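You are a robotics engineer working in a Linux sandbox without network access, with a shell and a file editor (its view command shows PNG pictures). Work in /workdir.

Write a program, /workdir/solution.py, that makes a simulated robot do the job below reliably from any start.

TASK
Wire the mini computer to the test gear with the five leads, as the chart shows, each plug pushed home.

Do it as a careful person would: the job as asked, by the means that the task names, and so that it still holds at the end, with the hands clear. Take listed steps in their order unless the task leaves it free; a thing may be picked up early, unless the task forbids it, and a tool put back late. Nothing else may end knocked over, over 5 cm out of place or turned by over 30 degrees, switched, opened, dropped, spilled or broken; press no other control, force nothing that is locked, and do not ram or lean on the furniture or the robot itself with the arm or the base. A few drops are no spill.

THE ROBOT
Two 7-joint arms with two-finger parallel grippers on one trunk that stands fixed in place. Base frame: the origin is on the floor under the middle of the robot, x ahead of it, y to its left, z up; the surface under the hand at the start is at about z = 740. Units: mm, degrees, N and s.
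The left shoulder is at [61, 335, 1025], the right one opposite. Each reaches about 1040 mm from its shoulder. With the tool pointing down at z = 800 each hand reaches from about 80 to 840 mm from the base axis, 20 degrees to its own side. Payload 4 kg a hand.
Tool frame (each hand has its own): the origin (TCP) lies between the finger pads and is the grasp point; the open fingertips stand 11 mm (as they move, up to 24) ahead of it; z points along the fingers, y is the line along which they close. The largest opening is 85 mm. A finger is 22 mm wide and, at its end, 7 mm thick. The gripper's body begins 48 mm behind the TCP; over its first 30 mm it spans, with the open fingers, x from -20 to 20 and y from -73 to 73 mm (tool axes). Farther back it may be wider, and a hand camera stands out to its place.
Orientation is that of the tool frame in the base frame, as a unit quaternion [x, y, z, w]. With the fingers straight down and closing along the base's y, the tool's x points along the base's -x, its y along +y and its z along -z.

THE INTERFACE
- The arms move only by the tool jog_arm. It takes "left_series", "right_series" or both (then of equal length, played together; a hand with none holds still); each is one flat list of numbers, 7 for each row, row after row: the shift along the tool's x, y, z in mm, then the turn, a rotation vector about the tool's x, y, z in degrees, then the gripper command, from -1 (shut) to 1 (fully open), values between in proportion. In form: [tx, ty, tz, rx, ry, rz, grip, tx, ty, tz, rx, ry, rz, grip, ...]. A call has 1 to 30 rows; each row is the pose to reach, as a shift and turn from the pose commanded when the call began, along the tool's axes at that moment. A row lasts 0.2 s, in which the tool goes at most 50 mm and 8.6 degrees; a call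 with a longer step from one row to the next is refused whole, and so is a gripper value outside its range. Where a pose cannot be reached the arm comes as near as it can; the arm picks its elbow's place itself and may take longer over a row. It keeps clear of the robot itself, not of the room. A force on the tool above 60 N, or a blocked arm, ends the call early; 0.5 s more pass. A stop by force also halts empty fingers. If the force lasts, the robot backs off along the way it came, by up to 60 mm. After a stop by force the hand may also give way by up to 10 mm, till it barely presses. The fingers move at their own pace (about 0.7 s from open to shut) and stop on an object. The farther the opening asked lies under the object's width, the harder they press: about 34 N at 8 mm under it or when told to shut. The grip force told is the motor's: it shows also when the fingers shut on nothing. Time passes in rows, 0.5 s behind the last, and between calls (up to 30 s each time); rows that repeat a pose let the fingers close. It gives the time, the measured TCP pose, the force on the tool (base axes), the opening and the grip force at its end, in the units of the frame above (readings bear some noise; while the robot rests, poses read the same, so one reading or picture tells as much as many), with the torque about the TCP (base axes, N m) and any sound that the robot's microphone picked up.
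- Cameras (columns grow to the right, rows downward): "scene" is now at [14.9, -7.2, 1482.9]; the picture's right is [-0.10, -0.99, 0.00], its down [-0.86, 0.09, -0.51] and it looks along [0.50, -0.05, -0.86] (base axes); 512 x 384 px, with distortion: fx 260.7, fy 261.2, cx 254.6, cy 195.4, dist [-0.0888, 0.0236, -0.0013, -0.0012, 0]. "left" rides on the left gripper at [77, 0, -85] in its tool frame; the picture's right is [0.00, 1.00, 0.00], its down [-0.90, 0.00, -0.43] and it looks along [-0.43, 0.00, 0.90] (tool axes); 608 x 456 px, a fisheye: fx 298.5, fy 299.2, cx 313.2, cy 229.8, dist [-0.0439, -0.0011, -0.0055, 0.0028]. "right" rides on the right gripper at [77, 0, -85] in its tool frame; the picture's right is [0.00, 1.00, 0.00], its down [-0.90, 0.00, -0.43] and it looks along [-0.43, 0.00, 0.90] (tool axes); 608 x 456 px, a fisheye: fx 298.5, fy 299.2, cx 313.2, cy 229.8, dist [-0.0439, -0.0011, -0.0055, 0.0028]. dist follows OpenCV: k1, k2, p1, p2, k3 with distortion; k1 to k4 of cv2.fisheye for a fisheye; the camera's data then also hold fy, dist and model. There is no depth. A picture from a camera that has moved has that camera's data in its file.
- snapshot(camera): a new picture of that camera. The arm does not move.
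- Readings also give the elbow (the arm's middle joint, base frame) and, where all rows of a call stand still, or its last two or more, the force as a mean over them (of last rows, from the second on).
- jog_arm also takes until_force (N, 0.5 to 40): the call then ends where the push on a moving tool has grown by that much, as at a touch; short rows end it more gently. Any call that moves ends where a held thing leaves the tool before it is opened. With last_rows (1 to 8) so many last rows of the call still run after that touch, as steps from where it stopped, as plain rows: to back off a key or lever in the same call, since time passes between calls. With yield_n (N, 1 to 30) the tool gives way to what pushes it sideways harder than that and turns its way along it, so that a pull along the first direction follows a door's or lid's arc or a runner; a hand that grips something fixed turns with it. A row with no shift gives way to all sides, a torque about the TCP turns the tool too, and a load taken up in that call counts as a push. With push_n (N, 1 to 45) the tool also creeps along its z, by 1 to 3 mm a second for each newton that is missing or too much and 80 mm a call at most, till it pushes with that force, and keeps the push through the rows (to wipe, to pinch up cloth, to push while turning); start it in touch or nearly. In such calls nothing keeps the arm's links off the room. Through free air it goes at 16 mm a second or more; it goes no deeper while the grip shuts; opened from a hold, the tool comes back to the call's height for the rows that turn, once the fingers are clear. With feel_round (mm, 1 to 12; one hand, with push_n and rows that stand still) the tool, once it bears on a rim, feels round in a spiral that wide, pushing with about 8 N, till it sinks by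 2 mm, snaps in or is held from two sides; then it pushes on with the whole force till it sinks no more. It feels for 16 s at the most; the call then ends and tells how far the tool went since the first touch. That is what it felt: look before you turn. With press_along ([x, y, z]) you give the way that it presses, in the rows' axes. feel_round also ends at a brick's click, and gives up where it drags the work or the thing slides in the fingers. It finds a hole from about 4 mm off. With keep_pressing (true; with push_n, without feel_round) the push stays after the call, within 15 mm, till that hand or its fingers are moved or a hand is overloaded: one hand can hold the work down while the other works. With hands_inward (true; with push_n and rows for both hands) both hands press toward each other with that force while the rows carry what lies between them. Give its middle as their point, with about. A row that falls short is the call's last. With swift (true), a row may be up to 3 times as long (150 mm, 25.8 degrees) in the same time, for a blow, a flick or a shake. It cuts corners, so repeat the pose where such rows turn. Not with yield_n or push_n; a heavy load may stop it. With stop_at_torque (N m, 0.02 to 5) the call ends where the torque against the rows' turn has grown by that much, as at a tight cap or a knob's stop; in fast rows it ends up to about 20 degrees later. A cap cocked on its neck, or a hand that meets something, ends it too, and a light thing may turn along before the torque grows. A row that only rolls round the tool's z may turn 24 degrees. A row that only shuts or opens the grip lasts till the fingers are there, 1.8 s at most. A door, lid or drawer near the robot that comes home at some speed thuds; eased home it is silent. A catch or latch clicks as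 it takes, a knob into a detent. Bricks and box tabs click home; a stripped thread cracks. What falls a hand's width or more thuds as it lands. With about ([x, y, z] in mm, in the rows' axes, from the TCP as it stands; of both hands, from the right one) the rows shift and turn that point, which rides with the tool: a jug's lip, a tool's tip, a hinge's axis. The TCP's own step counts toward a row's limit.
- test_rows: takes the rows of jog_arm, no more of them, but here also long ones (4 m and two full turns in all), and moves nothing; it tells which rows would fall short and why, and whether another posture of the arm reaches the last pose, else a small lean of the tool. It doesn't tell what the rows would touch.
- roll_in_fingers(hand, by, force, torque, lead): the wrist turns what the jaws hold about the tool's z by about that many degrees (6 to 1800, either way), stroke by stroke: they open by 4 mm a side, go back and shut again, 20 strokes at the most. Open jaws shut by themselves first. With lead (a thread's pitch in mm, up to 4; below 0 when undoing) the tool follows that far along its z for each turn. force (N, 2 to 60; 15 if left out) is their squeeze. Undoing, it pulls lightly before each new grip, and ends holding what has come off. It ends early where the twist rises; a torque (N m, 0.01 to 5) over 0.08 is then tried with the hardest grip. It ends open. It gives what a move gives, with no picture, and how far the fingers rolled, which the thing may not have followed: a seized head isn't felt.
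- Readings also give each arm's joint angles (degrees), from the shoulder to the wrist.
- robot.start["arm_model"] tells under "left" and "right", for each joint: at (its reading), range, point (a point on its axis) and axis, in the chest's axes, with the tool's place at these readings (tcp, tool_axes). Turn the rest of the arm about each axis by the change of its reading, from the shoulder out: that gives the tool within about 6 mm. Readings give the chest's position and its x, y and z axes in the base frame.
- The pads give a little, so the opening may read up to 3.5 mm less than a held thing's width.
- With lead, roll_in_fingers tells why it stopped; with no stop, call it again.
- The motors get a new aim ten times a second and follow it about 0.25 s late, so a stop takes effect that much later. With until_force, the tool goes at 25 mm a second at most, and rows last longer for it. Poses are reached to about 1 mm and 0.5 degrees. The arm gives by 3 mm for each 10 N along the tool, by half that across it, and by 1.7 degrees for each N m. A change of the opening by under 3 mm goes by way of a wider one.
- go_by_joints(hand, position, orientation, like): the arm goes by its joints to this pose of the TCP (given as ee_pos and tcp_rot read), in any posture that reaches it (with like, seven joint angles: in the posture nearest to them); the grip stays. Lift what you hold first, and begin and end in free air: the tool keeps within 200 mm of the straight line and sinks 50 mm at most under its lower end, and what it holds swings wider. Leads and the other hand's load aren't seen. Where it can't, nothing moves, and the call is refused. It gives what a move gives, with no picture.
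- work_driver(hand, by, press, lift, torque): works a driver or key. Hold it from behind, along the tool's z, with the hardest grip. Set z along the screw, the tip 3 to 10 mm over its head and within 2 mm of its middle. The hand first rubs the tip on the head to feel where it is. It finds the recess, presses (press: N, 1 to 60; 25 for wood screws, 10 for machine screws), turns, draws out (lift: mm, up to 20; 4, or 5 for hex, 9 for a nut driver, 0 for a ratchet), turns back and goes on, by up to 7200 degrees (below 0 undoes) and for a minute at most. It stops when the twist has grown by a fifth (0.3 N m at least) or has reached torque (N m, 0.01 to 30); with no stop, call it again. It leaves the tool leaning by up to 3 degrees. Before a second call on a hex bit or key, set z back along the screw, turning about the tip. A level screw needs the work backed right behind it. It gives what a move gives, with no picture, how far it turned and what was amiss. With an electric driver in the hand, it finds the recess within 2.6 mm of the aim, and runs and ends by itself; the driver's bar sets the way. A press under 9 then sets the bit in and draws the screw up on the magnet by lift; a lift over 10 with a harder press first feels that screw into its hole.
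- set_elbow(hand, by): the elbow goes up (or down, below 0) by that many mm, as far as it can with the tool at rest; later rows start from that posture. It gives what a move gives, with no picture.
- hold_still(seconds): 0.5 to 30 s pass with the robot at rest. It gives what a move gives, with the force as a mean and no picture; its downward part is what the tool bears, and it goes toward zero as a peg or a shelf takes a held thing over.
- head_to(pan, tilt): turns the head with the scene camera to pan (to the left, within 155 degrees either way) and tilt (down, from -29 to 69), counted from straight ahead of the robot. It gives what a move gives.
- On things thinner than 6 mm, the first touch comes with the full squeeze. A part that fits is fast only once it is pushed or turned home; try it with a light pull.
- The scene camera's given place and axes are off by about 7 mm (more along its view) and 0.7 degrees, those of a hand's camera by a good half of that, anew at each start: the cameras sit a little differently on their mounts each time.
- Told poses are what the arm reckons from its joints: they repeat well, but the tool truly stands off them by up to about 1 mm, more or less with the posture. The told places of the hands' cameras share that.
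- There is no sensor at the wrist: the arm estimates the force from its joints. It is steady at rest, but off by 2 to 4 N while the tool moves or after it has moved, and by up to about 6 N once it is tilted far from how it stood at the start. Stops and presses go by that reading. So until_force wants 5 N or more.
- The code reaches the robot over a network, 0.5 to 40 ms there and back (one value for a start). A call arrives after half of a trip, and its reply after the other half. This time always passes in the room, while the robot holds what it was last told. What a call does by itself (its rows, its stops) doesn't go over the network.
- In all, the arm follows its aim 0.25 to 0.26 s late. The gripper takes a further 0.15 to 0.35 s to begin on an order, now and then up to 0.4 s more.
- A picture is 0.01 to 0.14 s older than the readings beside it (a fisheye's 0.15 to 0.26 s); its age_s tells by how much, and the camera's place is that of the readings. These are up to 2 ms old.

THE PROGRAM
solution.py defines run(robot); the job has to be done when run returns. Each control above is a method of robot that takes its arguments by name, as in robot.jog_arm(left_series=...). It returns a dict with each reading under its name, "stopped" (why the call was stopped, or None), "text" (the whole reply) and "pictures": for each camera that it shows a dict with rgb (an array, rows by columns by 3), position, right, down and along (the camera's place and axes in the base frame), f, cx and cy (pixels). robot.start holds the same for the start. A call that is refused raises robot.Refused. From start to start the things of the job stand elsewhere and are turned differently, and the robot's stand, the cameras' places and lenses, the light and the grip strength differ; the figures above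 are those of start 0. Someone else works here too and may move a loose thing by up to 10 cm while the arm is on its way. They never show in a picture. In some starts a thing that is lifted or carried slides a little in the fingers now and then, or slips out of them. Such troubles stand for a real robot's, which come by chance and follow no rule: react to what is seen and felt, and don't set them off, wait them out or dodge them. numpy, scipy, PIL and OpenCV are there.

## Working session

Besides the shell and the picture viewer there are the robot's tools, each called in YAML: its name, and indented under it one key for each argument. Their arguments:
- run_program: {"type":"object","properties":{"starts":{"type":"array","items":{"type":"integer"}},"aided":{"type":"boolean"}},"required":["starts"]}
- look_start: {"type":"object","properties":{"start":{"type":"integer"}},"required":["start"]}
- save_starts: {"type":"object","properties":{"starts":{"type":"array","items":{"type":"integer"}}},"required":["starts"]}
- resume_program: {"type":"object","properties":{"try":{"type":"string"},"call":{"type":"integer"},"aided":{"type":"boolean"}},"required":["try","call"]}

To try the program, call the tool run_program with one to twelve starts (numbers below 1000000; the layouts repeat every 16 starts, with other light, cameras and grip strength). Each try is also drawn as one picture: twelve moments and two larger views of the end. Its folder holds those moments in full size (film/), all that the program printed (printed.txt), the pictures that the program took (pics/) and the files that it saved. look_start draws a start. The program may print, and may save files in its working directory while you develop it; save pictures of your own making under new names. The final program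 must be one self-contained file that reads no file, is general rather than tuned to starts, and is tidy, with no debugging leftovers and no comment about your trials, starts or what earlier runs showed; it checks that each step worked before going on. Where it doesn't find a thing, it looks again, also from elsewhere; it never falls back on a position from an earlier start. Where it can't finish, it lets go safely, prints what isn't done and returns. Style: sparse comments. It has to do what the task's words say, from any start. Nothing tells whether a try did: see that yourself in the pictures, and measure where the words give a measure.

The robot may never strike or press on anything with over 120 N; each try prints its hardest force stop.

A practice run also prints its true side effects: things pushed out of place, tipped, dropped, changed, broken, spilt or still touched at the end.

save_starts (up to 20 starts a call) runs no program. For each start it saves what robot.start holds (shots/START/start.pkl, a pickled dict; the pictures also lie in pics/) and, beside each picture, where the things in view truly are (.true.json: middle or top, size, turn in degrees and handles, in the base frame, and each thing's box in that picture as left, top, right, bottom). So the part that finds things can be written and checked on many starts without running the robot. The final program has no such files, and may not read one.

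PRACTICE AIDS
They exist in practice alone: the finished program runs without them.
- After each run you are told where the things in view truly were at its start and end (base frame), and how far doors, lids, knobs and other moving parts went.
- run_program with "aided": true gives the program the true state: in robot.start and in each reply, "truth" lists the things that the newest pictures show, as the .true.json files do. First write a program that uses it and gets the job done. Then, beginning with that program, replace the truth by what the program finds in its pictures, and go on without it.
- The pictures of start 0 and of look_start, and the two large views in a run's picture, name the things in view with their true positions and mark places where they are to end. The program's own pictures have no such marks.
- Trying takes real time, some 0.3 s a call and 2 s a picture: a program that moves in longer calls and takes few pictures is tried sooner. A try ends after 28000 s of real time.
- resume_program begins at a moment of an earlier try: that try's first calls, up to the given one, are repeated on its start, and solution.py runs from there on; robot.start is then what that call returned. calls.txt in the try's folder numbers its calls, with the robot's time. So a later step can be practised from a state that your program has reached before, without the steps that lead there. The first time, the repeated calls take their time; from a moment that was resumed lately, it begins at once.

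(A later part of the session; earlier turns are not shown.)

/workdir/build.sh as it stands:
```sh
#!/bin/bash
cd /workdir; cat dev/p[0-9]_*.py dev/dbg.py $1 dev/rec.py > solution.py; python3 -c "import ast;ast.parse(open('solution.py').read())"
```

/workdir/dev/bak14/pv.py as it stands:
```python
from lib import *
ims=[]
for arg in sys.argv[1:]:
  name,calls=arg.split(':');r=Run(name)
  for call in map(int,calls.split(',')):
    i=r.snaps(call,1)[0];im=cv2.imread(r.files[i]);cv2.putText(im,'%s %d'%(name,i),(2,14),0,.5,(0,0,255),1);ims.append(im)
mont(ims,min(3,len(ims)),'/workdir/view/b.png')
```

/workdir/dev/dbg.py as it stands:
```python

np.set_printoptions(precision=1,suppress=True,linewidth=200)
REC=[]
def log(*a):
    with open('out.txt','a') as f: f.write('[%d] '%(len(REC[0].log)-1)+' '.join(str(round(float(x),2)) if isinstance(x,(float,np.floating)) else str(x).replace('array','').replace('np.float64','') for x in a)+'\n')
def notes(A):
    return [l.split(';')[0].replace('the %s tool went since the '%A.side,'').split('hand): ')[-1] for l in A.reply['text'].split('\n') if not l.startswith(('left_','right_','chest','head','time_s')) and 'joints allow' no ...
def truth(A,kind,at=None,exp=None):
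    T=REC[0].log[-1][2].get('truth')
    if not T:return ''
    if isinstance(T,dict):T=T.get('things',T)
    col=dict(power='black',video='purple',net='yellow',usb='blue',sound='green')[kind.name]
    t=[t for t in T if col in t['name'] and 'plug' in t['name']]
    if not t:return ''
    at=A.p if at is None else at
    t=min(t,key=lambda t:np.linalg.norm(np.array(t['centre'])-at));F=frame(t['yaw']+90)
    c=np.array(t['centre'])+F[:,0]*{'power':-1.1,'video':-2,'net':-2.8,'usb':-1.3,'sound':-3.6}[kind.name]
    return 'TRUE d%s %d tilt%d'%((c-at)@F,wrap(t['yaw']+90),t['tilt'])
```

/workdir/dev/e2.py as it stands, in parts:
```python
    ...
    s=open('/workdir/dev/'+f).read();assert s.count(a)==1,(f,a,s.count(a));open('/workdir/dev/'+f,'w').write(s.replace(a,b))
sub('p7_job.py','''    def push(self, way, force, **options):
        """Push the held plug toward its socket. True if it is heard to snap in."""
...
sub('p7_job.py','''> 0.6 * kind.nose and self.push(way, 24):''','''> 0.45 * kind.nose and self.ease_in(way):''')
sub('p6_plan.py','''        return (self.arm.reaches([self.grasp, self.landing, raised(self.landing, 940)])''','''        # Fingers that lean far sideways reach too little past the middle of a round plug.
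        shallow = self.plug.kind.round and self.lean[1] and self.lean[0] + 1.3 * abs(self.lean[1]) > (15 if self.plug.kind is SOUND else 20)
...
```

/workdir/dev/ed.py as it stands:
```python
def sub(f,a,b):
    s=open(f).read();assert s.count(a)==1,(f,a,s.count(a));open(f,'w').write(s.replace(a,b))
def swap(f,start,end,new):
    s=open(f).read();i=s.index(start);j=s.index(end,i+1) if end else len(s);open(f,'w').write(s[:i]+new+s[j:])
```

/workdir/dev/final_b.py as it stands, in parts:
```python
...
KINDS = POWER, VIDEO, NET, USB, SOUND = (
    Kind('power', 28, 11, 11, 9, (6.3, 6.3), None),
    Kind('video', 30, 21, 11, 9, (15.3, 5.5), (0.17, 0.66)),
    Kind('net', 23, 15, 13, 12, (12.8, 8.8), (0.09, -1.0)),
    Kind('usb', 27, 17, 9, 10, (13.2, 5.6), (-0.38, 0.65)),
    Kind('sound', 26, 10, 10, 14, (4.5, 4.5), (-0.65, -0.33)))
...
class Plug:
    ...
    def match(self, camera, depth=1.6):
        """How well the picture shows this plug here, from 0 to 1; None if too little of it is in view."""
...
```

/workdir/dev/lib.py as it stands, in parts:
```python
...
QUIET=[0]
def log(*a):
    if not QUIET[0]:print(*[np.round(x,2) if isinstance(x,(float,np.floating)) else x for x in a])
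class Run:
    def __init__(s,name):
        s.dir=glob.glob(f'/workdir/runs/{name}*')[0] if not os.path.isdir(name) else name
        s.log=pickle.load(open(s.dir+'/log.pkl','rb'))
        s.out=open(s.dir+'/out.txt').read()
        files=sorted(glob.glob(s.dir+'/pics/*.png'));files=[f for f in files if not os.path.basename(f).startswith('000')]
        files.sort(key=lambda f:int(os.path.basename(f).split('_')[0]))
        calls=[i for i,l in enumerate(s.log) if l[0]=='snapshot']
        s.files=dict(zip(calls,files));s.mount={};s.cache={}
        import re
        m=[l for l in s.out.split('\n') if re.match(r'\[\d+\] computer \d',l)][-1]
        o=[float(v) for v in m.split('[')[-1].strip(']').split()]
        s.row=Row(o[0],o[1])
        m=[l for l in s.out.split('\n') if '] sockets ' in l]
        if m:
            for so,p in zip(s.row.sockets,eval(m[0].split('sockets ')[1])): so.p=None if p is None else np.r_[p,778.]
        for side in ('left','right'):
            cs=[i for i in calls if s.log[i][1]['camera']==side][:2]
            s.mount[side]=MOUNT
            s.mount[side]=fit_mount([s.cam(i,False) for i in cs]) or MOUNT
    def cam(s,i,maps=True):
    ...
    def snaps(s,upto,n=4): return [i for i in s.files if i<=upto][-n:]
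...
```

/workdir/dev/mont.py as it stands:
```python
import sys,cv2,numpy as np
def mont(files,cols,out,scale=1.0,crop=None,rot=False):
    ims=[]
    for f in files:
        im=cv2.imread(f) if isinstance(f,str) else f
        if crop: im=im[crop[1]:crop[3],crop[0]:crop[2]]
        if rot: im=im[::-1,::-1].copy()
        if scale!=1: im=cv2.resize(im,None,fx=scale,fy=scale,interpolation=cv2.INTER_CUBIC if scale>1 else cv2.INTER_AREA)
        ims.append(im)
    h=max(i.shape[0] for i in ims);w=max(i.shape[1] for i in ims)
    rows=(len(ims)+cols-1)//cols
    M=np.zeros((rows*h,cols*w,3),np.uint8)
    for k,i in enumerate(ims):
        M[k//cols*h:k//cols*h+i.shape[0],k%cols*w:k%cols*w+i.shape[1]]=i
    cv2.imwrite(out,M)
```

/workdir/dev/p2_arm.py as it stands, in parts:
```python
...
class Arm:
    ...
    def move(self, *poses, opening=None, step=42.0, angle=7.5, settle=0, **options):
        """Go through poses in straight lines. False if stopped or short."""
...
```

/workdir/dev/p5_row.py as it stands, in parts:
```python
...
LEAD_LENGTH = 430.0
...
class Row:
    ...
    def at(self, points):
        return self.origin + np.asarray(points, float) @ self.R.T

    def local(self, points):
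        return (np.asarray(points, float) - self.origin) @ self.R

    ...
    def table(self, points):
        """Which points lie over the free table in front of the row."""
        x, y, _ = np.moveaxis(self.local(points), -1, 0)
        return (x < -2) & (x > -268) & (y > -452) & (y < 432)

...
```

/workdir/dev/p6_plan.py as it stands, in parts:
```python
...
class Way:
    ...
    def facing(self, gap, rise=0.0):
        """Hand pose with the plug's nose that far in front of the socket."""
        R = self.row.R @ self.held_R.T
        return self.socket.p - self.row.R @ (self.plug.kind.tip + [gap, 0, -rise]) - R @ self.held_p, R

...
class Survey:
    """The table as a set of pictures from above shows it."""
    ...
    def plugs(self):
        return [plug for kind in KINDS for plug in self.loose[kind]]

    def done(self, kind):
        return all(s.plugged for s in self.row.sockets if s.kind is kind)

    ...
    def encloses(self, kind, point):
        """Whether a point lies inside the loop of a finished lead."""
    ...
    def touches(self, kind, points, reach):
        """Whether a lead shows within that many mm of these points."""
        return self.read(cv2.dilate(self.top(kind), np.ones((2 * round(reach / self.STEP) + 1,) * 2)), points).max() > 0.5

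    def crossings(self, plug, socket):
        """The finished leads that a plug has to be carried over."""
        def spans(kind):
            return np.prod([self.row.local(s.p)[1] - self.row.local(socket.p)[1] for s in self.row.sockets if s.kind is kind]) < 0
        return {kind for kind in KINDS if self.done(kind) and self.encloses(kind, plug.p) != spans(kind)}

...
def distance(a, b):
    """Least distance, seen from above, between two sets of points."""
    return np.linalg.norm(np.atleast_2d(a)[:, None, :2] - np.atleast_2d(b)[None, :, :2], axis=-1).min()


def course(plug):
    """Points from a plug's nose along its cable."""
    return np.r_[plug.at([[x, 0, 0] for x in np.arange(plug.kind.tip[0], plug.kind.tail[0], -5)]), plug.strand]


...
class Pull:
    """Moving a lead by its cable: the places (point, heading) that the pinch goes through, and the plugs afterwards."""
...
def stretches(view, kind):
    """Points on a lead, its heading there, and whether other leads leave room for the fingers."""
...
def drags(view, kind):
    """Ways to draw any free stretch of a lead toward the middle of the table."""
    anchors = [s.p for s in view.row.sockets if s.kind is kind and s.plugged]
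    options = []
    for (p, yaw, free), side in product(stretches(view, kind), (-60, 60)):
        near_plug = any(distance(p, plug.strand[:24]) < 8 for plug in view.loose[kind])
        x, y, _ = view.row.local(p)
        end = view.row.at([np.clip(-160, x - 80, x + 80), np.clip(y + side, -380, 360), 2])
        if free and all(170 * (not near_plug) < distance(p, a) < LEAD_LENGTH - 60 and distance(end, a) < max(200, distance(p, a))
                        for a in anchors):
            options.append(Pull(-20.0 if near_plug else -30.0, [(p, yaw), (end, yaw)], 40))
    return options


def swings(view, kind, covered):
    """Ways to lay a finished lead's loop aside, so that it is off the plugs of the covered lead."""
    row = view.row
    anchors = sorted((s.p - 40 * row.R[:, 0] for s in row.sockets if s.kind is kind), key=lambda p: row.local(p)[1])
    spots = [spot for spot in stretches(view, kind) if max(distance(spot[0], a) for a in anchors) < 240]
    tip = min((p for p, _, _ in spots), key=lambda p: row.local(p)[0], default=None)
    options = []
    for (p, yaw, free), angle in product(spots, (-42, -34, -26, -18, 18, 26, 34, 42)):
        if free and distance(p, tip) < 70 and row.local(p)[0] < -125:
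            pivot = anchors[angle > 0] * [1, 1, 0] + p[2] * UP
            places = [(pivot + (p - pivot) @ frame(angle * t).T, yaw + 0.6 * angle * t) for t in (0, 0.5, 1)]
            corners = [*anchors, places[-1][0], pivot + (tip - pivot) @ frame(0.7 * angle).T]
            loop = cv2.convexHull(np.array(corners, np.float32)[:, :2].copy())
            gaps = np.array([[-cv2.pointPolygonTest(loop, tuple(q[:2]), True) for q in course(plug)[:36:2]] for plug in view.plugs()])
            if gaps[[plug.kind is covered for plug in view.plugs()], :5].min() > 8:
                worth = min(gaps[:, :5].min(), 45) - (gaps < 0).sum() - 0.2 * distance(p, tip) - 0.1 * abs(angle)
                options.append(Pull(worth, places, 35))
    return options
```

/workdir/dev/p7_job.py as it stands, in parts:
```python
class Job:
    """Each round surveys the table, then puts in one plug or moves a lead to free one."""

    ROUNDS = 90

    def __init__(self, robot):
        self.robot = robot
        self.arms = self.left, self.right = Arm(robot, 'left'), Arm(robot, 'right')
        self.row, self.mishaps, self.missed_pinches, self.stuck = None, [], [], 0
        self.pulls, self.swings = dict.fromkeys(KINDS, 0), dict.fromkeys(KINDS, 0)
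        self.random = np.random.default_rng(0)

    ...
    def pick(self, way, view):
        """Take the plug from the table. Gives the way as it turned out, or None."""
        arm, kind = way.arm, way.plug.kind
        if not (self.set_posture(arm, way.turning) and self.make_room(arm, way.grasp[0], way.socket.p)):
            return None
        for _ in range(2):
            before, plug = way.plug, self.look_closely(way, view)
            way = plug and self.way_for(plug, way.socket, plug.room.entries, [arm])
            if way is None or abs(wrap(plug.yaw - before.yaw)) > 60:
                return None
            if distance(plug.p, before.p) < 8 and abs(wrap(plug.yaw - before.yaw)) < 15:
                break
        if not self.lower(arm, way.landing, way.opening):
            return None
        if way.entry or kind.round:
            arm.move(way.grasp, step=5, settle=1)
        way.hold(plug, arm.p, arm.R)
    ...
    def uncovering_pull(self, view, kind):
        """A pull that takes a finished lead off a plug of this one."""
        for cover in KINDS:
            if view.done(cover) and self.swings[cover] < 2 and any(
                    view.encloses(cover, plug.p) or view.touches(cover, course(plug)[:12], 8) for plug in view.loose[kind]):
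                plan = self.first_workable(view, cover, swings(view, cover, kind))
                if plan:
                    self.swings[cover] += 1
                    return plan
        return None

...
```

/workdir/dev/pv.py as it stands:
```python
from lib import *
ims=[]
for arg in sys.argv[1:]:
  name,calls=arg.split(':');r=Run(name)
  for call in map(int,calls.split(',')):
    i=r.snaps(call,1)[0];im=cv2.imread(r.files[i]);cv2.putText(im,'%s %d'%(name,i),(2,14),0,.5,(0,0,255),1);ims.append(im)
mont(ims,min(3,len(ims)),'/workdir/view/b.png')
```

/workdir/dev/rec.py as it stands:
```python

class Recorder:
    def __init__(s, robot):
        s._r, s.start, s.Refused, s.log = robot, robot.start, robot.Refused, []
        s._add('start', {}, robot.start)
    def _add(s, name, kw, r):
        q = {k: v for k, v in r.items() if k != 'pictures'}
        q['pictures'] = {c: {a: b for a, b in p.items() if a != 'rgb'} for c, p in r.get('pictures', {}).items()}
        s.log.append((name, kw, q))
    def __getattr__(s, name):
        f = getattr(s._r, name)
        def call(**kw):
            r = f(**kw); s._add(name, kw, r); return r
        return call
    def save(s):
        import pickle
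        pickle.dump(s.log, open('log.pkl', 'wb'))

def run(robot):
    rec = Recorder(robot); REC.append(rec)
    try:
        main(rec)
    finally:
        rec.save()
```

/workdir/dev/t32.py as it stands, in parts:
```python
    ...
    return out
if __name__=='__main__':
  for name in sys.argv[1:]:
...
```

View /workdir/view/b.png

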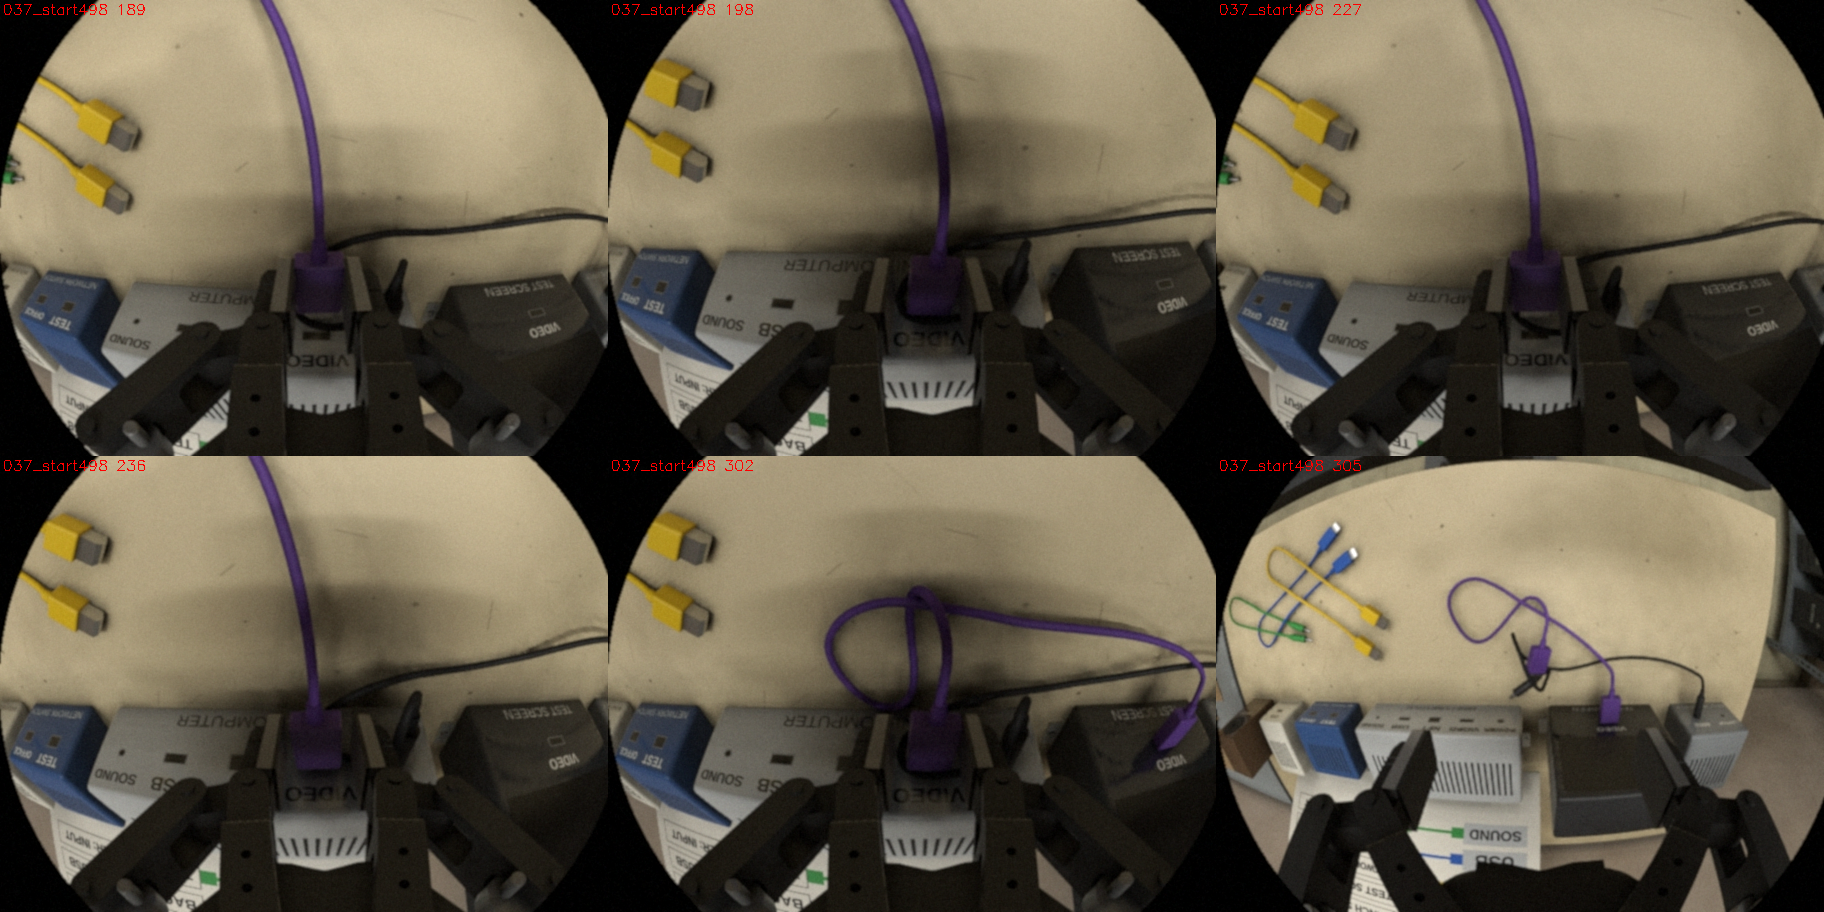

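```bash
cd /workdir/dev; cat > t70.py <<'E'
from lib import *
import re
from multiprocessing import Pool
QUIET[0]=1
def state(r,call):
    for s in r.row.sockets:s.plugged=False;s.doubts=0
    for l in r.out.split('\n'):
        m=re.match(r'\[(\d+)\] +(gap|TOUCH|WEDGED)(.*)',l)
        if not m or int(m[1])>call:continue
        if m[2]=='WEDGED': last.plugged=False;continue
        last=[s for s in r.row.sockets if m[3].strip().startswith(s.name)][0]
        last.plugged='False' not in m[3]
def view_at(r,call):
    state(r,call);return Survey(r.row,[r.cam(i) for i in r.snaps(call,4)])
def over(view,kind):
    top=view.top(kind);gap=cv2.morphologyEx(top,cv2.MORPH_CLOSE,np.ones((7,7)))-top
    return {k.name:int(((gap>.3)&(view.top(k)>.5)).sum()) for k in KINDS if view.loose[k]}
def job(d):
    r=Run(d);out=[]
    sv=[int(x) for x in re.findall(r'\[(\d+)\] survey t',r.out)]
    for m in re.finditer(r'\[(\d+)\] PULL (\w+) \w+ SWING (\S+) 35 \[(.*?)\] \[(.*?)\]',r.out):
        c=int(m[1]);nx=[x for x in sv if x>c]
        if not nx or (d.endswith('532') and c>300) or d.endswith('401'):continue
        seg=''.join(l for l in r.out.split('\n') if l and c<int(l[1:l.index(']')] if l[0]=='[' else 0)<nx[0])
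        kind=[k for k in KINDS if k.name==m[2]][0]
        a=view_at(r,c);b=view_at(r,nx[0])
        cov=lambda v:[p.kind.name[0]+('E' if v.encloses(kind,p.p) else 't') for p in v.plugs() if v.encloses(kind,p.p) or v.touches(kind,course(p)[:12],8)]
        moved=max([min([distance(p.p,q.p) for q in b.loose[p.kind]],default=999) for p in a.plugs()])
        e=np.array(m[5].split(),float);s=np.array(m[4].split(),float)
        out.append('%s %4d %-5s %s w%3.0f dy%4.0f x%4.0f moved%4.0f %s->%s %s'%(d[-3:],c,kind.name,'ok' if 'drawn' in seg else '--',float(m[3]),e[1]-s[1],e[0]-r.row.origin[0],moved,''.join(cov(a)),''.join(cov(b)),{k:v for k,v in over(a,kind).items() if v}))
    return out
if __name__=='__main__':
    with Pool(6) as p:
        for o in p.imap(job,[d for d in sorted(glob.glob('/workdir/runs/03[2347]_*')) if os.path.exists(d+'/log.pkl')]):
            for l in o:print(l,flush=True)
E
nproc; time python3 t70.py > /tmp/sw.txt 2>/tmp/sw.err; tail -3 /tmp/sw.err; wc -l /tmp/sw.txt; grep ok /tmp/sw.txt | cut -c1-100
```

```text
2
137 /tmp/sw.txt
400  324 power ok w 34 dy  46 x -31 moved   3 vtvt-> {}
400  372 power ok w 42 dy  28 x -65 moved   0 vt->vt {}
402  119 power ok w 41 dy  33 x-118 moved   0 vtnt->vtnt {}
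402  138 power ok w 40 dy -28 x-103 moved   1 vtnt->vtntnt {}
402  364 net   ok w 38 dy  80 x-124 moved   1 uEuE->ut {}
403  299 net   ok w 42 dy  71 x-163 moved   2 utut->utut {}
404  151 power ok w 35 dy  52 x -65 moved   1 vtnt->vtnt {}
404  453 net   ok w  4 dy-100 x-123 moved  69 sE->utstsE {}
404  572 net   ok w 19 dy  80 x-100 moved  36 utut->ut {'usb': 1}
405  142 power ok w 38 dy -49 x-122 moved   2 vtntnt->ntnt {}
405  241 power ok w 41 dy -54 x-119 moved   1 ntnt->ntnt {}
405  374 net   ok w 42 dy -83 x-135 moved  55 ut->ut {}
405  393 net   ok w 41 dy -47 x-103 moved  18 ut->ut {}
406  199 power ok w 43 dy  45 x-160 moved   0 vt->vt {}
406  218 power ok w 39 dy -66 x -66 moved   1 vt->vt {}
406  363 net   ok w 35 dy -46 x -67 moved  30 uE->uE {}
406  396 sound ok w -4 dy -40 x -43 moved  10 uE->ut {}
410  306 power ok w 38 dy  60 x -91 moved   6 vtvt->vtvt {}
410  325 power ok w 42 dy  46 x-105 moved   1 vtvt->vtvt {}
410  570 sound ok w 33 dy  43 x -65 moved   0 ut->uE {}
410  589 sound ok w 32 dy  30 x -40 moved   1 uE->uE {}
411  113 power ok w 39 dy -67 x-106 moved   2 vtnt->vtnt {}
411  132 power ok w 41 dy -38 x-138 moved   0 vtnt->nt {}
411  337 net   ok w 30 dy  68 x-114 moved   2 uEuE-> {}
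416  338 power ok w 28 dy  26 x -24 moved   1 vt->vt {}
418  146 power ok w 41 dy -31 x-112 moved   1 vt->vt {}
418  165 power ok w 38 dy -26 x -96 moved   1 vt->vt {}
418  392 net   ok w 18 dy  68 x -90 moved  77 utsEst->sE {}
418  411 net   ok w 33 dy  69 x -72 moved  59 sE->sE {'sound': 1}
420  213 power ok w 38 dy  54 x -73 moved   3 vtvt->vtvt {}
420  232 power ok w 39 dy  34 x -40 moved   0 vtvt->vtvt {}
420  347 net   ok w 34 dy  92 x-116 moved  66 sE-> {'sound': 8}
422  177 power ok w 37 dy  58 x -49 moved   1 vt->vt {}
422  196 power ok w 37 dy  21 x -79 moved   1 vt->vt {}
422  394 sound ok w 18 dy -39 x -94 moved   1 ut-> {}
422  491 sound ok w 29 dy -30 x -76 moved   5 ut-> {}
422  548 net   ok w 41 dy  32 x -59 moved   2 ut-> {}
423  310 net   ok w 42 dy -76 x-116 moved   1 uE->uE {}
425  294 net   ok w 37 dy  73 x-113 moved   0 uEut->ut {}
426  257 power ok w 40 dy -38 x -81 moved   1 vt-> {}
426  394 sound ok w 35 dy -35 x -37 moved   2 ut-> {}
428  321 net   ok w 36 dy -82 x -93 moved   1 uEut-> {}
429  375 net   ok w 40 dy  68 x-156 moved   1 ut->ut {}
431  188 sound ok w 42 dy -48 x -65 moved   1 ut->ut {}
431  207 sound ok w 42 dy -40 x -57 moved   2 ut-> {}
432  328 power ok w 42 dy -36 x-125 moved   3 vtvt->vtvt {}
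432  352 power ok w 30 dy  36 x -44 moved   1 vtvt->vtvt {}
434  117 power ok w 41 dy -30 x-109 moved   1 vtntnt->vtntnt {}
434  136 power ok w 41 dy -30 x-107 moved   2 vtntnt->vtntnt {}
434  417 net   ok w 33 dy  65 x -99 moved   1 sE->utst {}
434  604 sound ok w 34 dy -41 x -65 moved  18 ut->ut {}
434  623 sound ok w 28 dy  47 x -40 moved  22 ut->ut {}
436  256 power ok w 36 dy  50 x -65 moved  17 vtvt->vtvt {}
436  494 sound ok w 34 dy  28 x -49 moved   8 ut-> {}
437  219 net   ok w 42 dy -69 x-158 moved 204 ptut->ut {'usb': 3}
437  272 net   ok w 42 dy -58 x-130 moved 207 ptut->ut {}
437  292 video ok w 41 dy-102 x-125 moved   6 pE->pt {}
438  201 video ok w 42 dy -87 x-147 moved  13 pE->pt {}
438  220 video ok w 37 dy -73 x-126 moved   5 pt->pt {}
442  354 sound ok w 33 dy  41 x -65 moved   1 ut->uE {}
442  373 sound ok w 31 dy -25 x -27 moved   1 uE->uE {}
445  349 net   ok w 42 dy  52 x-186 moved   1 utut->ut {}
447  190 sound ok w 41 dy -43 x -96 moved   4 ut->ut {}
447  209 sound ok w 41 dy  41 x -96 moved   1 ut->ut {}
452  607 usb   ok w 19 dy  74 x -75 moved   1 sE->sE {}
452  627 usb   ok w 39 dy  45 x -36 moved   1 sE->sE {}
454  203 video ok w 42 dy -88 x-143 moved   2 pE->pt {}
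454  360 net   ok w 35 dy -44 x -61 moved  30 uE->utut {}
454  379 net   ok w 34 dy -29 x -75 moved  14 utut->ut {'usb': 10}
458  199 power ok w 32 dy  53 x -45 moved   1 vtvt->vtvt {}
458  459 net   ok w 39 dy  89 x-115 moved   1 utuE-> {}
458  478 sound ok w 32 dy  41 x -44 moved   1 ut->uE {}
458  501 net   ok w 39 dy  34 x-123 moved   0 ut-> {}
458  520 sound ok w 33 dy -29 x -17 moved   0 uE->uE {}
496  340 power ok w 30 dy  67 x -83 moved   1 vtvt->vtvt {}
498  117 power ok w 42 dy -31 x-112 moved   0 vtntnt->nt {}
498  136 power ok w 43 dy -27 x-100 moved   1 nt->nt {}
500  206 power ok w 35 dy  46 x -55 moved   1 vt-> {}
500  381 net   ok w  7 dy  50 x-174 moved   0 sE->sE {}
500  400 net   ok w  4 dy -50 x-182 moved   9 sE->ututsE {}
500  502 sound ok w  1 dy -55 x -67 moved   8 ntut->nt {}
500  522 sound ok w  2 dy -36 x -59 moved   1 nt->nt {}
501   94 power ok w 40 dy  33 x-120 moved   4 vt-> {}
501  219 video ok w 33 dy  92 x-134 moved   3 st->st {}
501  514 power ok w 43 dy -40 x-144 moved   4 nt->nt {}
502  199 video ok w 40 dy -99 x-120 moved   4 pE->pt {}
502  453 net   ok w 33 dy -44 x -71 moved  39 ut->uE {}
502  472 sound ok w 28 dy -43 x -95 moved   7 ut-> {}
506  344 power ok w 28 dy -59 x -73 moved   3 vtvt->vtvt {}
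506  497 sound ok w 34 dy  48 x -48 moved   1 ut->uE {}
506  517 sound ok w 29 dy  26 x -39 moved   1 uE->uE {}
506  641 video ok w 36 dy  82 x-103 moved   1 nt-> {}
506  707 video ok w 38 dy  77 x -97 moved   7 nt-> {}
514  139 power ok w 39 dy  34 x -98 moved   0 vtnt->nt {}
514  323 net   ok w 31 dy -49 x-120 moved  49 utsEst->utsEst {}
514  342 net   ok w 27 dy  81 x-114 moved  71 utsEst->sE {'sound': 9}
514  662 video ok w 24 dy -98 x-118 moved  85 sE->st {}
516  193 power ok w 38 dy  54 x -75 moved   4 vEvt->vtvt {}
516  213 power ok w 38 dy  34 x -38 moved   2 vtvt->vtvt {}
516  531 net   ok w 28 dy  96 x-113 moved  47 st->sE {'sound': 5}
516  551 net   ok w 29 dy  65 x -59 moved  13 sE->sE {'sound': 9}
516  571 usb   ok w 21 dy -75 x -81 moved   6 sE->st {}
516  590 usb   ok w 35 dy -50 x -43 moved   0 st->st {}
518  221 power ok w 41 dy  58 x-132 moved   0 vt->vt {}
518  366 net   ok w 35 dy -48 x -70 moved  19 uE->uE {}
522  360 power ok w 32 dy  49 x -41 moved   1 vtvt->vt {}
522  590 net   ok w 41 dy  63 x-156 moved   1 utuE->ut {}
522  610 net   ok w 42 dy  55 x-123 moved   0 ut-> {}
522  629 sound ok w 34 dy -33 x -34 moved   0 ut->ut {}
532  134 net   ok w 14 dy  68 x -73 moved  50 stsE->sE {'sound': 2}
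532  227 net   ok w  1 dy  62 x -76 moved 178 sEsE->sEsE {'sound': 8}
real	7m10.135s
user	13m29.671s
sys	0m24.581s
```

```bash
cd /workdir/dev; awk -F'[][]' '$2>=725 && $2<=775' ../runs/037_start522/out.txt | grep -v "sockets\|order\|slopes" | cut -c1-260; ls ../runs | grep 304; grep SWING ../runs/02*_start304/out.txt | head -4 | cut -c1-120; python3 pv.py 037_start522:737,745,757 2>&1 | tail -3
```

```text
[727]  close [ 358.7 -138.9  744.4] -39.76 -0.02 0.6 [(4.5, 0), (3.0, 0)] 182 
[731]  close [ 360.2 -140.5  744.5] -39.49 -0.06 0.66 [(4.5, 0), (3.0, 0)] 187 
[734]  landed on something True [0.  0.7 2. ] [-0.1  1.8  5.4]
[743] survey t 1184.8 usb(369 -148 -45 0.69 [(3.0, 0)])
[743]  seated power(-0.3 -0.4 0.67) video(2.0 -0.8 0.71) net(0.6 0.6 0.62) usb(0.9 0.4 0.78) sound(-0.0 -0.1 0.91) power(1.1 0.2 0.62) video(4.1 -1.0 0.83) net(0.9 -0.2 0.65) sound(1.0 0.6 0.99)
[743]  ways []
[743] PULL usb right  33.44 19.0 [ 346. -125.] [ 281. -154.] [(([ 288., -186.]), -78)]
[745]  cable 0.0
[750]  pinched 5.7 [-1.1  0.2 -0.6]
[751]  drawn False {'until_force': 8} 0.8 [ 0.6  0.2 -2. ] ['heard: thud', 'stops so far: 1, the hardest at 60 N', 'the force on the tool passed its limit at 60 N (the readings are from after the stop)']
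[762] survey t 1213.5 usb(310 -184 -76 0.86 [(3.0, 0)])
[762]  seated power(-0.5 -0.5 0.65) video(1.8 -0.9 0.72) net(0.1 1.3 0.64) usb(0.3 1.2 0.80) sound(-0.6 0.8 0.91) power(1.4 -0.2 0.64) video(4.2 -1.0 0.81) net(1.0 0.8 0.64) sound(1.1 0.0 0.99)
[762]  ways [(28, 'backup drive USB', [310.0, -184.0])]
[762] PLUG backup drive USB right [ 310. -184.  744.] -76
[769]  close [ 309.6 -184.   744.4] -74.51 -0.12 0.92 [(4.5, 0), (3.0, 0)] 13 
[774]  shut (10, 0) 0 -0.3 [-3.5 -0.  23.2]
[775]  held [-0.6  0.3 -0.2] 0.9 0.0 w 16.7 
021_start304
026_start304
027_start304
028_start304
029_start304
030_start304
031_start304
```

View /workdir/view/b.png

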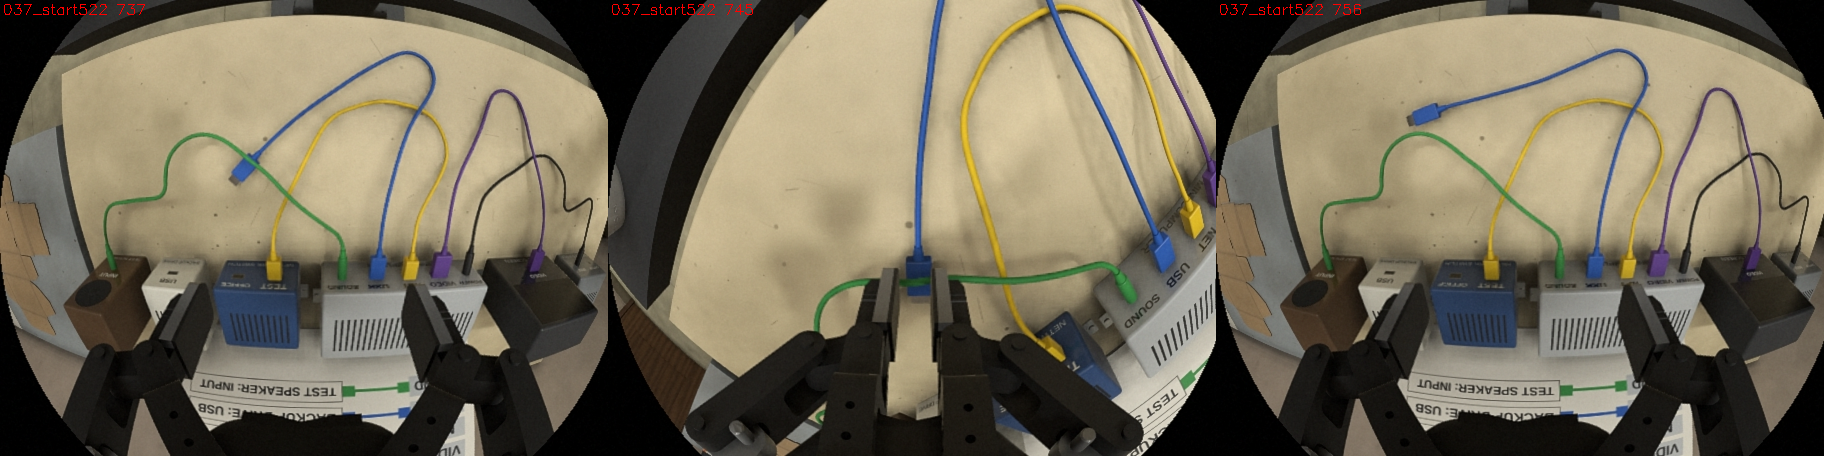

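```bash
cd /workdir/dev; python3 - <<'E'
from ed import sub
sub('p6_plan.py','''    def crossings(self, plug, socket):''','''    def laden(self, kind):
        """Whether a loose lead lies over this one."""
        breaks = cv2.morphologyEx(self.top(kind), cv2.MORPH_CLOSE, np.ones((7, 7))) - self.top(kind) > 0.3
        return sum(np.sum(breaks & (self.top(other) > 0.5)) for other in KINDS if self.loose[other]) > 1

    def crossings(self, plug, socket):''')
sub('p6_plan.py','''    """Ways to draw any free stretch of a lead toward the middle of the table."""
    anchors = [s.p for s in view.row.sockets if s.kind is kind and s.plugged]
    options = []
    for (p, yaw, free), side in product(stretches(view, kind), (-60, 60)):
        near_plug = any(distance(p, plug.strand[:24]) < 8 for plug in view.loose[kind])
        x, y, _ = view.row.local(p)
        end = view.row.at([np.clip(-160, x - 80, x + 80), np.clip(y + side, -380, 360), 2])
        if free and all(170 * (not near_plug) < distance(p, a) < LEAD_LENGTH - 60 and distance(end, a) < max(200, distance(p, a))
                        for a in anchors):
            options.append(Pull(-20.0 if near_plug else -30.0, [(p, yaw), (end, yaw)], 40))
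    return options
''','''    """Ways to draw any free stretch of a lead over the middle of the table. Pushed toward its plug, a cable bows and springs."""
    anchors = [s.p for s in view.row.sockets if s.kind is kind and s.plugged]
    plugs, options = view.loose[kind], []
    for (p, yaw, free), (depth, side) in product(stretches(view, kind), ((-160, -60), (-160, 60), (-110, -40), (-110, 40))):
        near_plug = any(distance(p, plug.strand[:24]) < 8 for plug in plugs)
        x, y, _ = view.row.local(p)
        end = view.row.at([np.clip(depth, x - 80, x + 80), np.clip(y + side, -380, 360), 2])
        pushed = any(distance(end, plug.p) < distance(p, plug.p) + 15 for plug in plugs)
        slack = all(170 * (not near_plug) < distance(p, a) < LEAD_LENGTH - 60 and distance(end, a) < max(200, distance(p, a)) for a in anchors)
        if free and slack and (depth < -150 or x < -150):
            options.append(Pull(10.0 * near_plug - 25 * pushed - 30, [(p, yaw), (end, yaw)], 40))
    return options
''')
sub('p6_plan.py','''    tip = min((p for p, _, _ in spots), key=lambda p: row.local(p)[0], default=None)
    options = []
''','''    tip = min((p for p, _, _ in spots), key=lambda p: row.local(p)[0], default=None)
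    # The half that is pushed may curl up in front of the next socket.
    vacant = np.array([row.local(s.p)[1] for s in row.sockets if s.p is not None and not s.plugged])
    hemmed = [np.any(np.abs(vacant - row.local(anchor)[1] - step) < 10) for anchor, step in zip(anchors, (-38, 38))]
    options = []
''')
sub('p6_plan.py','''0.2 * distance(p, tip) - 0.1 * abs(angle)
''','''0.2 * distance(p, tip) - 0.1 * abs(angle) - 25 * hemmed[angle < 0]
''')
sub('p7_job.py','''            if view.done(cover) and self.swings[cover] < 2 and any(
''','''            if view.done(cover) and self.swings[cover] < 2 and (self.stuck or not view.laden(cover)) and any(
''')
sub('p7_job.py','''        arm, kind = way.arm, way.plug.kind
        for rise in (0, 3.5, -3.5):
''','''        arm, kind = way.arm, way.plug.kind
        if way.socket.doubts:
            # Coming down along the face combs a cable out of the way.
            arm.move(way.facing(55), way.facing(55, 50), way.facing(4, 50), step=14, until_force=12)
            arm.move(way.facing(4, -10), step=8, until_force=12)
        for rise in (0, 3.5, -3.5):
''')
sub('p7_job.py','ROUNDS = 90','ROUNDS = 110')
E
cat > mkres.py <<'E'
# usage: mkres.py RUN CALL 'extra python' -> x_res.py that goes on from that call
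import sys
from t70 import *
r=Run(sys.argv[1]);call=int(sys.argv[2]);state(r,call)
open('/workdir/dev/x_res.py','w').write('''
def start(self):
    self.row = Row(%r, %r)
    for s, p, on in zip(self.row.sockets, %r, %r):
        s.p, s.plugged = np.array(p), on
    self.row.origin[0] = %r
    for arm, m in zip(self.arms, %r):
        arm.mount = tuple(map(np.array, m)); arm.turning = arm.sign if arm.q[5] > 0 else -arm.sign
    self.press_all_home = lambda: None
    %s
    return True
Job.start = start
_main = main
def main(robot):
    pics = {side: robot.snapshot(camera=side)['pictures'][side] for side in ('left', 'right')}
    robot.start = dict(robot.start, pictures=pics)
    _main(robot)
'''%(float(r.row.origin[0]),float(r.row.origin[1]),[s.p.tolist() for s in r.row.sockets],[s.plugged for s in r.row.sockets],float(r.row.origin[0]),[[m.tolist() for m in r.mount[h]] for h in('left','right')],sys.argv[3] if len(sys.argv)>3 else 'pass'))
E
sed -n 1,75p p5_row.py; python3 mkres.py 037_start498 174 "self.row.sockets[1].doubts = 1; self.swings[POWER] = 2; self.ROUNDS = 2"; cat x_res.py | cut -c1-200 | head -12
```

```text
# The gear stands in a row. Row frame: origin under the middle of the computer's face, x into it, y to the left.
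# Boxes as (y from, y to, height): supply, screen, computer, switch, drive, speaker.
BOXES = ((286, 384, 76), (127, 263, 152), (-98, 98, 64), (-216, -124, 64), (-309, -241, 68), (-411, -333, 127))
SOCKET_HEIGHT = 38.0
LEAD_LENGTH = 430.0


class Socket:
    """places: where to search along the row. Of two like sockets, the chart's one has the shorter label."""

    def __init__(self, name, kind, places, dark_face=False):
        self.name, self.kind, self.places, self.dark_face = name, kind, places, dark_face
        self.p, self.plugged, self.misses, self.checks, self.doubts = None, False, 0, 0, 0


def chart():
    return [Socket('computer POWER', POWER, [76]), Socket('computer VIDEO', VIDEO, [38]), Socket('computer NET', NET, [0]),
            Socket('computer USB', USB, [-38]), Socket('computer SOUND', SOUND, [-76]),
            Socket('bench supply MINI', POWER, [313, 357]), Socket('test screen VIDEO', VIDEO, [195], True),
            Socket('network switch TEST', NET, [-149, -191], True), Socket('backup drive USB', USB, [-275]),
            Socket('test speaker INPUT', SOUND, [-372], True)]


def socket_pattern(socket, step):
    """A dark hole on a light face, or a bright rim on a dark one."""
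    w, h = np.array(socket.kind.hole) / 2
    y, z = np.meshgrid(*[np.arange(-round((r + 3) / step), round((r + 3) / step) + 1) * step for r in (w, h)])
    out = np.hypot(y, z) - w if socket.kind.round else np.maximum(np.abs(y) - w, np.abs(z) - h)
    pattern = np.exp(-((out - 0.4) / 0.75) ** 2) - 0.15 * (out < 0) if socket.dark_face else np.tanh(out / 0.7)
    return pattern.astype(np.float32)


def face_view(camera, points):
    grey = camera.sample(points, np.log(camera.rgb.astype(np.float32).mean(2) + 8))
    return grey, camera.shows(points)


def socket_scores(socket, grey, shown, step):
    pattern = socket_pattern(socket, step)
    scores = cv2.matchTemplate(grey, pattern, cv2.TM_CCOEFF_NORMED)
    scores = np.pad(scores, [(n // 2, n // 2) for n in pattern.shape])
    return scores * cv2.erode(shown.astype(np.uint8), np.ones(pattern.shape))


def label_width(grey, row, column, step):
    """Width of the light lettering above a socket, in mm."""
    band = grey[row - round(20 / step):row - round(13 / step), max(0, column - round(21 / step)):column + round(21 / step)]
    band = cv2.morphologyEx(band, cv2.MORPH_TOPHAT, np.ones((7, 7))).max(0)
    ink = np.flatnonzero(band > 0.45 * np.percentile(band, 80))
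    return np.ptp(ink) * step if len(ink) else 0.0


class Row:
    def __init__(self, x, y):
        self.origin, self.R = np.array([x, y, TABLE]), np.eye(3)
        self.sockets, self.depths = chart(), []

    def at(self, points):
        return self.origin + np.asarray(points, float) @ self.R.T

    def local(self, points):
        return (np.asarray(points, float) - self.origin) @ self.R

    @property
    def yaw(self):
        return heading(self.R[:, 0])

    def table(self, points):
        """Which points lie over the free table in front of the row."""
        x, y, _ = np.moveaxis(self.local(points), -1, 0)
        return (x < -2) & (x > -268) & (y > -452) & (y < 432)

    def top_grid(self, step):

def start(self):
    self.row = Row(481.0, 29.0)
    for s, p, on in zip(self.row.sockets, [[481.0, 104.9, 778.0], [481.0, 66.9, 778.0], [481.0, 28.9, 778.0], [481.0, -9.1, 778.0], [481.0, -47.1, 778.0], [481.0, 342.8, 778.0], [481.0, 223.9, 778.0],
        s.p, s.plugged = np.array(p), on
    self.row.origin[0] = 481.0
    for arm, m in zip(self.arms, [[[74.10744644651277, -2.70280839998013, -83.56763826587631], [[-0.0014143186789297355, -0.9018215211064673, -0.4321087278358212], [0.9999894148888987, -0.003167368135
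        arm.mount = tuple(map(np.array, m)); arm.turning = arm.sign if arm.q[5] > 0 else -arm.sign
    self.press_all_home = lambda: None
    self.row.sockets[1].doubts = 1; self.swings[POWER] = 2; self.ROUNDS = 2
    return True
Job.start = start
```

```bash
cd /workdir; ./build.sh dev/x_res.py
```

```text
(no output)
```

resume_program:
  try: "037_start498"
  call: 174

```text
start 498: the program ran to its end; ended at 367 s after 63 calls; force stops 0; side effects: none; picture: runs/038_start498/film.png
truly, at the start (base frame, mm): black power lead middle [414.0, 176.0, 742.0]; black power plug middle [349.0, 287.0, 745.0], turned 21.0 degrees; black power plug middle [390.0, 302.0, 745.0], turned 20.0 degrees; purple video lead middle [237.0, 100.0, 742.0]; purple video plug middle [250.0, 228.0, 745.0], turned -16.0 degrees; purple video plug middle [293.0, 216.0, 745.0], turned -16.0 degrees; yellow network lead middle [443.0, -75.0, 742.0]; yellow network plug middle [400.0, 55.0, 746.0], turned 9.0 degrees; yellow network plug middle [446.0, 48.0, 746.0], turned 14.0 degrees; blue data lead middle [352.0, -193.0, 743.0]; blue data plug middle [261.0, -103.0, 744.0], turned 37.0 degrees; blue data plug middle [296.0, -77.0, 744.0], turned 31.0 degrees; green sound lead middle [428.0, -266.0, 744.0]; green sound plug middle [410.0, -139.0, 745.0], turned -2.0 degrees; green sound plug middle [438.0, -135.0, 746.0], turned 6.0 degrees; wiring chart middle [686.0, -59.0, 873.0], turned -90.0 degrees
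truly, at the end (base frame, mm): black power lead middle [400.0, 187.0, 778.0]; black power plug middle [469.0, 343.0, 778.0], turned 91.0 degrees; black power plug middle [469.0, 106.0, 778.0], turned -90.0 degrees; purple video lead middle [348.0, 145.0, 760.0]; purple video plug middle [468.0, 225.0, 778.0], turned -90.0 degrees; purple video plug middle [468.0, 68.0, 778.0], turned -90.0 degrees; yellow network lead middle [309.0, -155.0, 745.0]; yellow network plug middle [366.0, -42.0, 747.0], turned -37.0 degrees; yellow network plug middle [403.0, -60.0, 746.0], turned -37.0 degrees; blue data lead middle [335.0, -203.0, 743.0]; blue data plug middle [261.0, -103.0, 744.0], turned 36.0 degrees; blue data plug middle [296.0, -80.0, 744.0], turned 23.0 degrees; green sound lead middle [336.0, -298.0, 745.0]; green sound plug middle [368.0, -175.0, 745.0], turned -21.0 degrees; green sound plug middle [383.0, -177.0, 746.0], turned -14.0 degrees; brown mailer left inner wall middle [445.0, -588.0, 741.0], turned to 0.0 degrees (shut 90.0, open 0.0)
truly, parts that move: brown mailer left inner wall turns from 90 (shut) to 0 (open) degrees: 0 at the start, 0 to 0 on the way, 0 at the end; brown mailer left front ear turns from 90 (shut) to 0 (open) degrees: -0 at the start, -0 to -0 on the way, -0 at the end
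Not done, no plug in: computer NET, computer USB, computer SOUND, network switch TEST, backup drive USB, test speaker INPUT
```

```bash
cd /workdir; grep -v "sockets\|order\|slopes" runs/038_start498/out.txt | cut -c1-200
```

```text
[10] survey t 285.1 video(293 213 75 0.61 [(4.5, 0)]) video(251 225 74 0.56 [(4.5, 0)]) net(365 -45 52 0.52 [(4.5, 0)]) net(402 -62 51 0.50 [(4.5, 0)]) usb(297 -80 113 0.76 [(4.5, 0)]) usb(263 -103 12
[10]  seated power(1.4 0.4 0.64) power(2.4 -0.9 0.57)
[10]  ways [(8, 'computer VIDEO', [293.0, 213.0]), (68, 'test screen VIDEO', [293.0, 213.0]), (69, 'computer VIDEO', [251.0, 225.0]), (59, 'test screen VIDEO', [251.0, 225.0])]
[10] PLUG computer VIDEO left [293. 213. 746.] 75
[17]  close [292.2 213.7 745.4] 76.58 -0.02 0.73 [(4.5, 0), (3.0, 0)] 1 
[22]  shut (10, 0) 0 0.1 [-1.4 -0.  22.4]
[23]  held [ 2.2 -0.3 -0. ] 0.91 0.0 w 21.1 
[24]  carried True {} [-1.5  0.8  0.1] []
[25]  held [ 2.2 -0.2 -0.2] 0.82 0.0 w 21.1 
[29]  push 14 0 [9.7 0.3 0.2] [-2.6  2.2  0.5] ['first touch: [6.9, 0.3, 0.2]', 'heard: snap', 'it sank and bears again, or is held from two sides']
[30]  push 18 0 [10.   0.2  0.5] [-17.2   4.6   4.1] []
[33]  gap computer VIDEO -3.17 -0.77 0.86 
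[43] survey t 331.5 video(252 226 84 0.58 [(4.5, 0)]) net(365 -45 52 0.53 [(4.5, 0)]) net(401 -62 51 0.51 [(4.5, 0)]) usb(297 -80 113 0.75 [(4.5, 0)]) usb(262 -103 125 0.71 [(4.5, 0)]) sound(383 -180 
[43]  seated power(0.5 0.7 0.66) video(1.0 0.5 0.68) power(0.9 -0.9 0.55)
[43]  ways [(33, 'test screen VIDEO', [252.0, 226.0])]
[43] PLUG test screen VIDEO left [252. 226. 746.] 84
[47]  close [251.4 226.4 745.3] 85.89 -0.1 0.73 [(4.5, 0), (3.0, 0)] 0 
[52]  shut (15, 0) 0 0.1 [-1.6 -0.  23.4]
[53]  held [ 0.8 -0.4 -0.2] 0.81 0.0 w 21.1 
[54]  carried True {} [-1.8  0.4 -0.2] []
[55]  held [ 0.9  0.  -0.3] 0.9 0.0 w 20.8 
[57]  push 14 0 [10.3  0.2 -0.1] [-2.8  0.1  1.4] ['first touch: [6.2, 0.0, 0.4]', 'heard: snap', 'it sank and bears again, or is held from two sides']
[58]  push 18 0 [10.6  0.2  0.1] [-18.3   1.6   7.8] []
[61]  gap test screen VIDEO -2.59 0.11 0.84 
```

```bash
cd /workdir/dev; python3 mkres.py 037_start514 390 "self.pulls[SOUND] = 1; self.swings[NET] = self.swings[POWER] = 2; self.ROUNDS = 14"; cd ..; ./build.sh dev/x_res.py
```

```text
(no output)
```

resume_program:
  try: "037_start514"
  call: 390

```text
start 514: the program ran to its end; ended at 830 s after 181 calls; force stops 0; side effects: none; picture: runs/039_start514/film.png
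truly, at the start (base frame, mm): black power lead middle [414.0, 176.0, 742.0]; black power plug middle [349.0, 287.0, 745.0], turned 21.0 degrees; black power plug middle [390.0, 301.0, 745.0], turned 20.0 degrees; purple video lead middle [237.0, 100.0, 742.0]; purple video plug middle [250.0, 227.0, 745.0], turned -16.0 degrees; purple video plug middle [293.0, 216.0, 745.0], turned -16.0 degrees; yellow network lead middle [443.0, -75.0, 742.0]; yellow network plug middle [400.0, 55.0, 746.0], turned 9.0 degrees; yellow network plug middle [446.0, 47.0, 746.0], turned 14.0 degrees; blue data lead middle [352.0, -193.0, 743.0]; blue data plug middle [261.0, -103.0, 744.0], turned 37.0 degrees; blue data plug middle [296.0, -78.0, 744.0], turned 31.0 degrees; green sound lead middle [428.0, -266.0, 744.0]; green sound plug middle [410.0, -140.0, 745.0], turned -2.0 degrees; green sound plug middle [438.0, -135.0, 746.0], turned 6.0 degrees; wiring chart middle [686.0, -59.0, 873.0], turned -90.0 degrees
truly, at the end (base frame, mm): black power lead middle [389.0, 214.0, 767.0]; black power plug middle [469.0, 343.0, 778.0], turned 90.0 degrees; black power plug middle [469.0, 106.0, 778.0], turned -90.0 degrees; purple video lead middle [348.0, 146.0, 760.0]; purple video plug middle [468.0, 225.0, 778.0], turned -90.0 degrees; purple video plug middle [468.0, 68.0, 778.0], turned -90.0 degrees; yellow network lead middle [366.0, -36.0, 767.0]; yellow network plug middle [473.0, 29.0, 778.0], turned -88.0 degrees; yellow network plug middle [473.0, -119.0, 778.0], turned -90.0 degrees; blue data lead middle [360.0, -128.0, 760.0]; blue data plug middle [469.0, -8.0, 778.0], turned -90.0 degrees; blue data plug middle [469.0, -245.0, 778.0], turned -90.0 degrees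; green sound lead middle [415.0, -213.0, 762.0]; green sound plug middle [472.0, -342.0, 778.0], turned -90.0 degrees; green sound plug middle [472.0, -46.0, 778.0], turned -90.0 degrees; brown mailer left inner wall middle [445.0, -588.0, 741.0], turned to 0.0 degrees (shut 90.0, open 0.0)
truly, parts that move: brown mailer left inner wall turns from 90 (shut) to 0 (open) degrees: 0 at the start, 0 to 0 on the way, 0 at the end; brown mailer left front ear turns from 90 (shut) to 0 (open) degrees: -0 at the start, -0 to -0 on the way, -0 at the end
All ten plugs are home.
```

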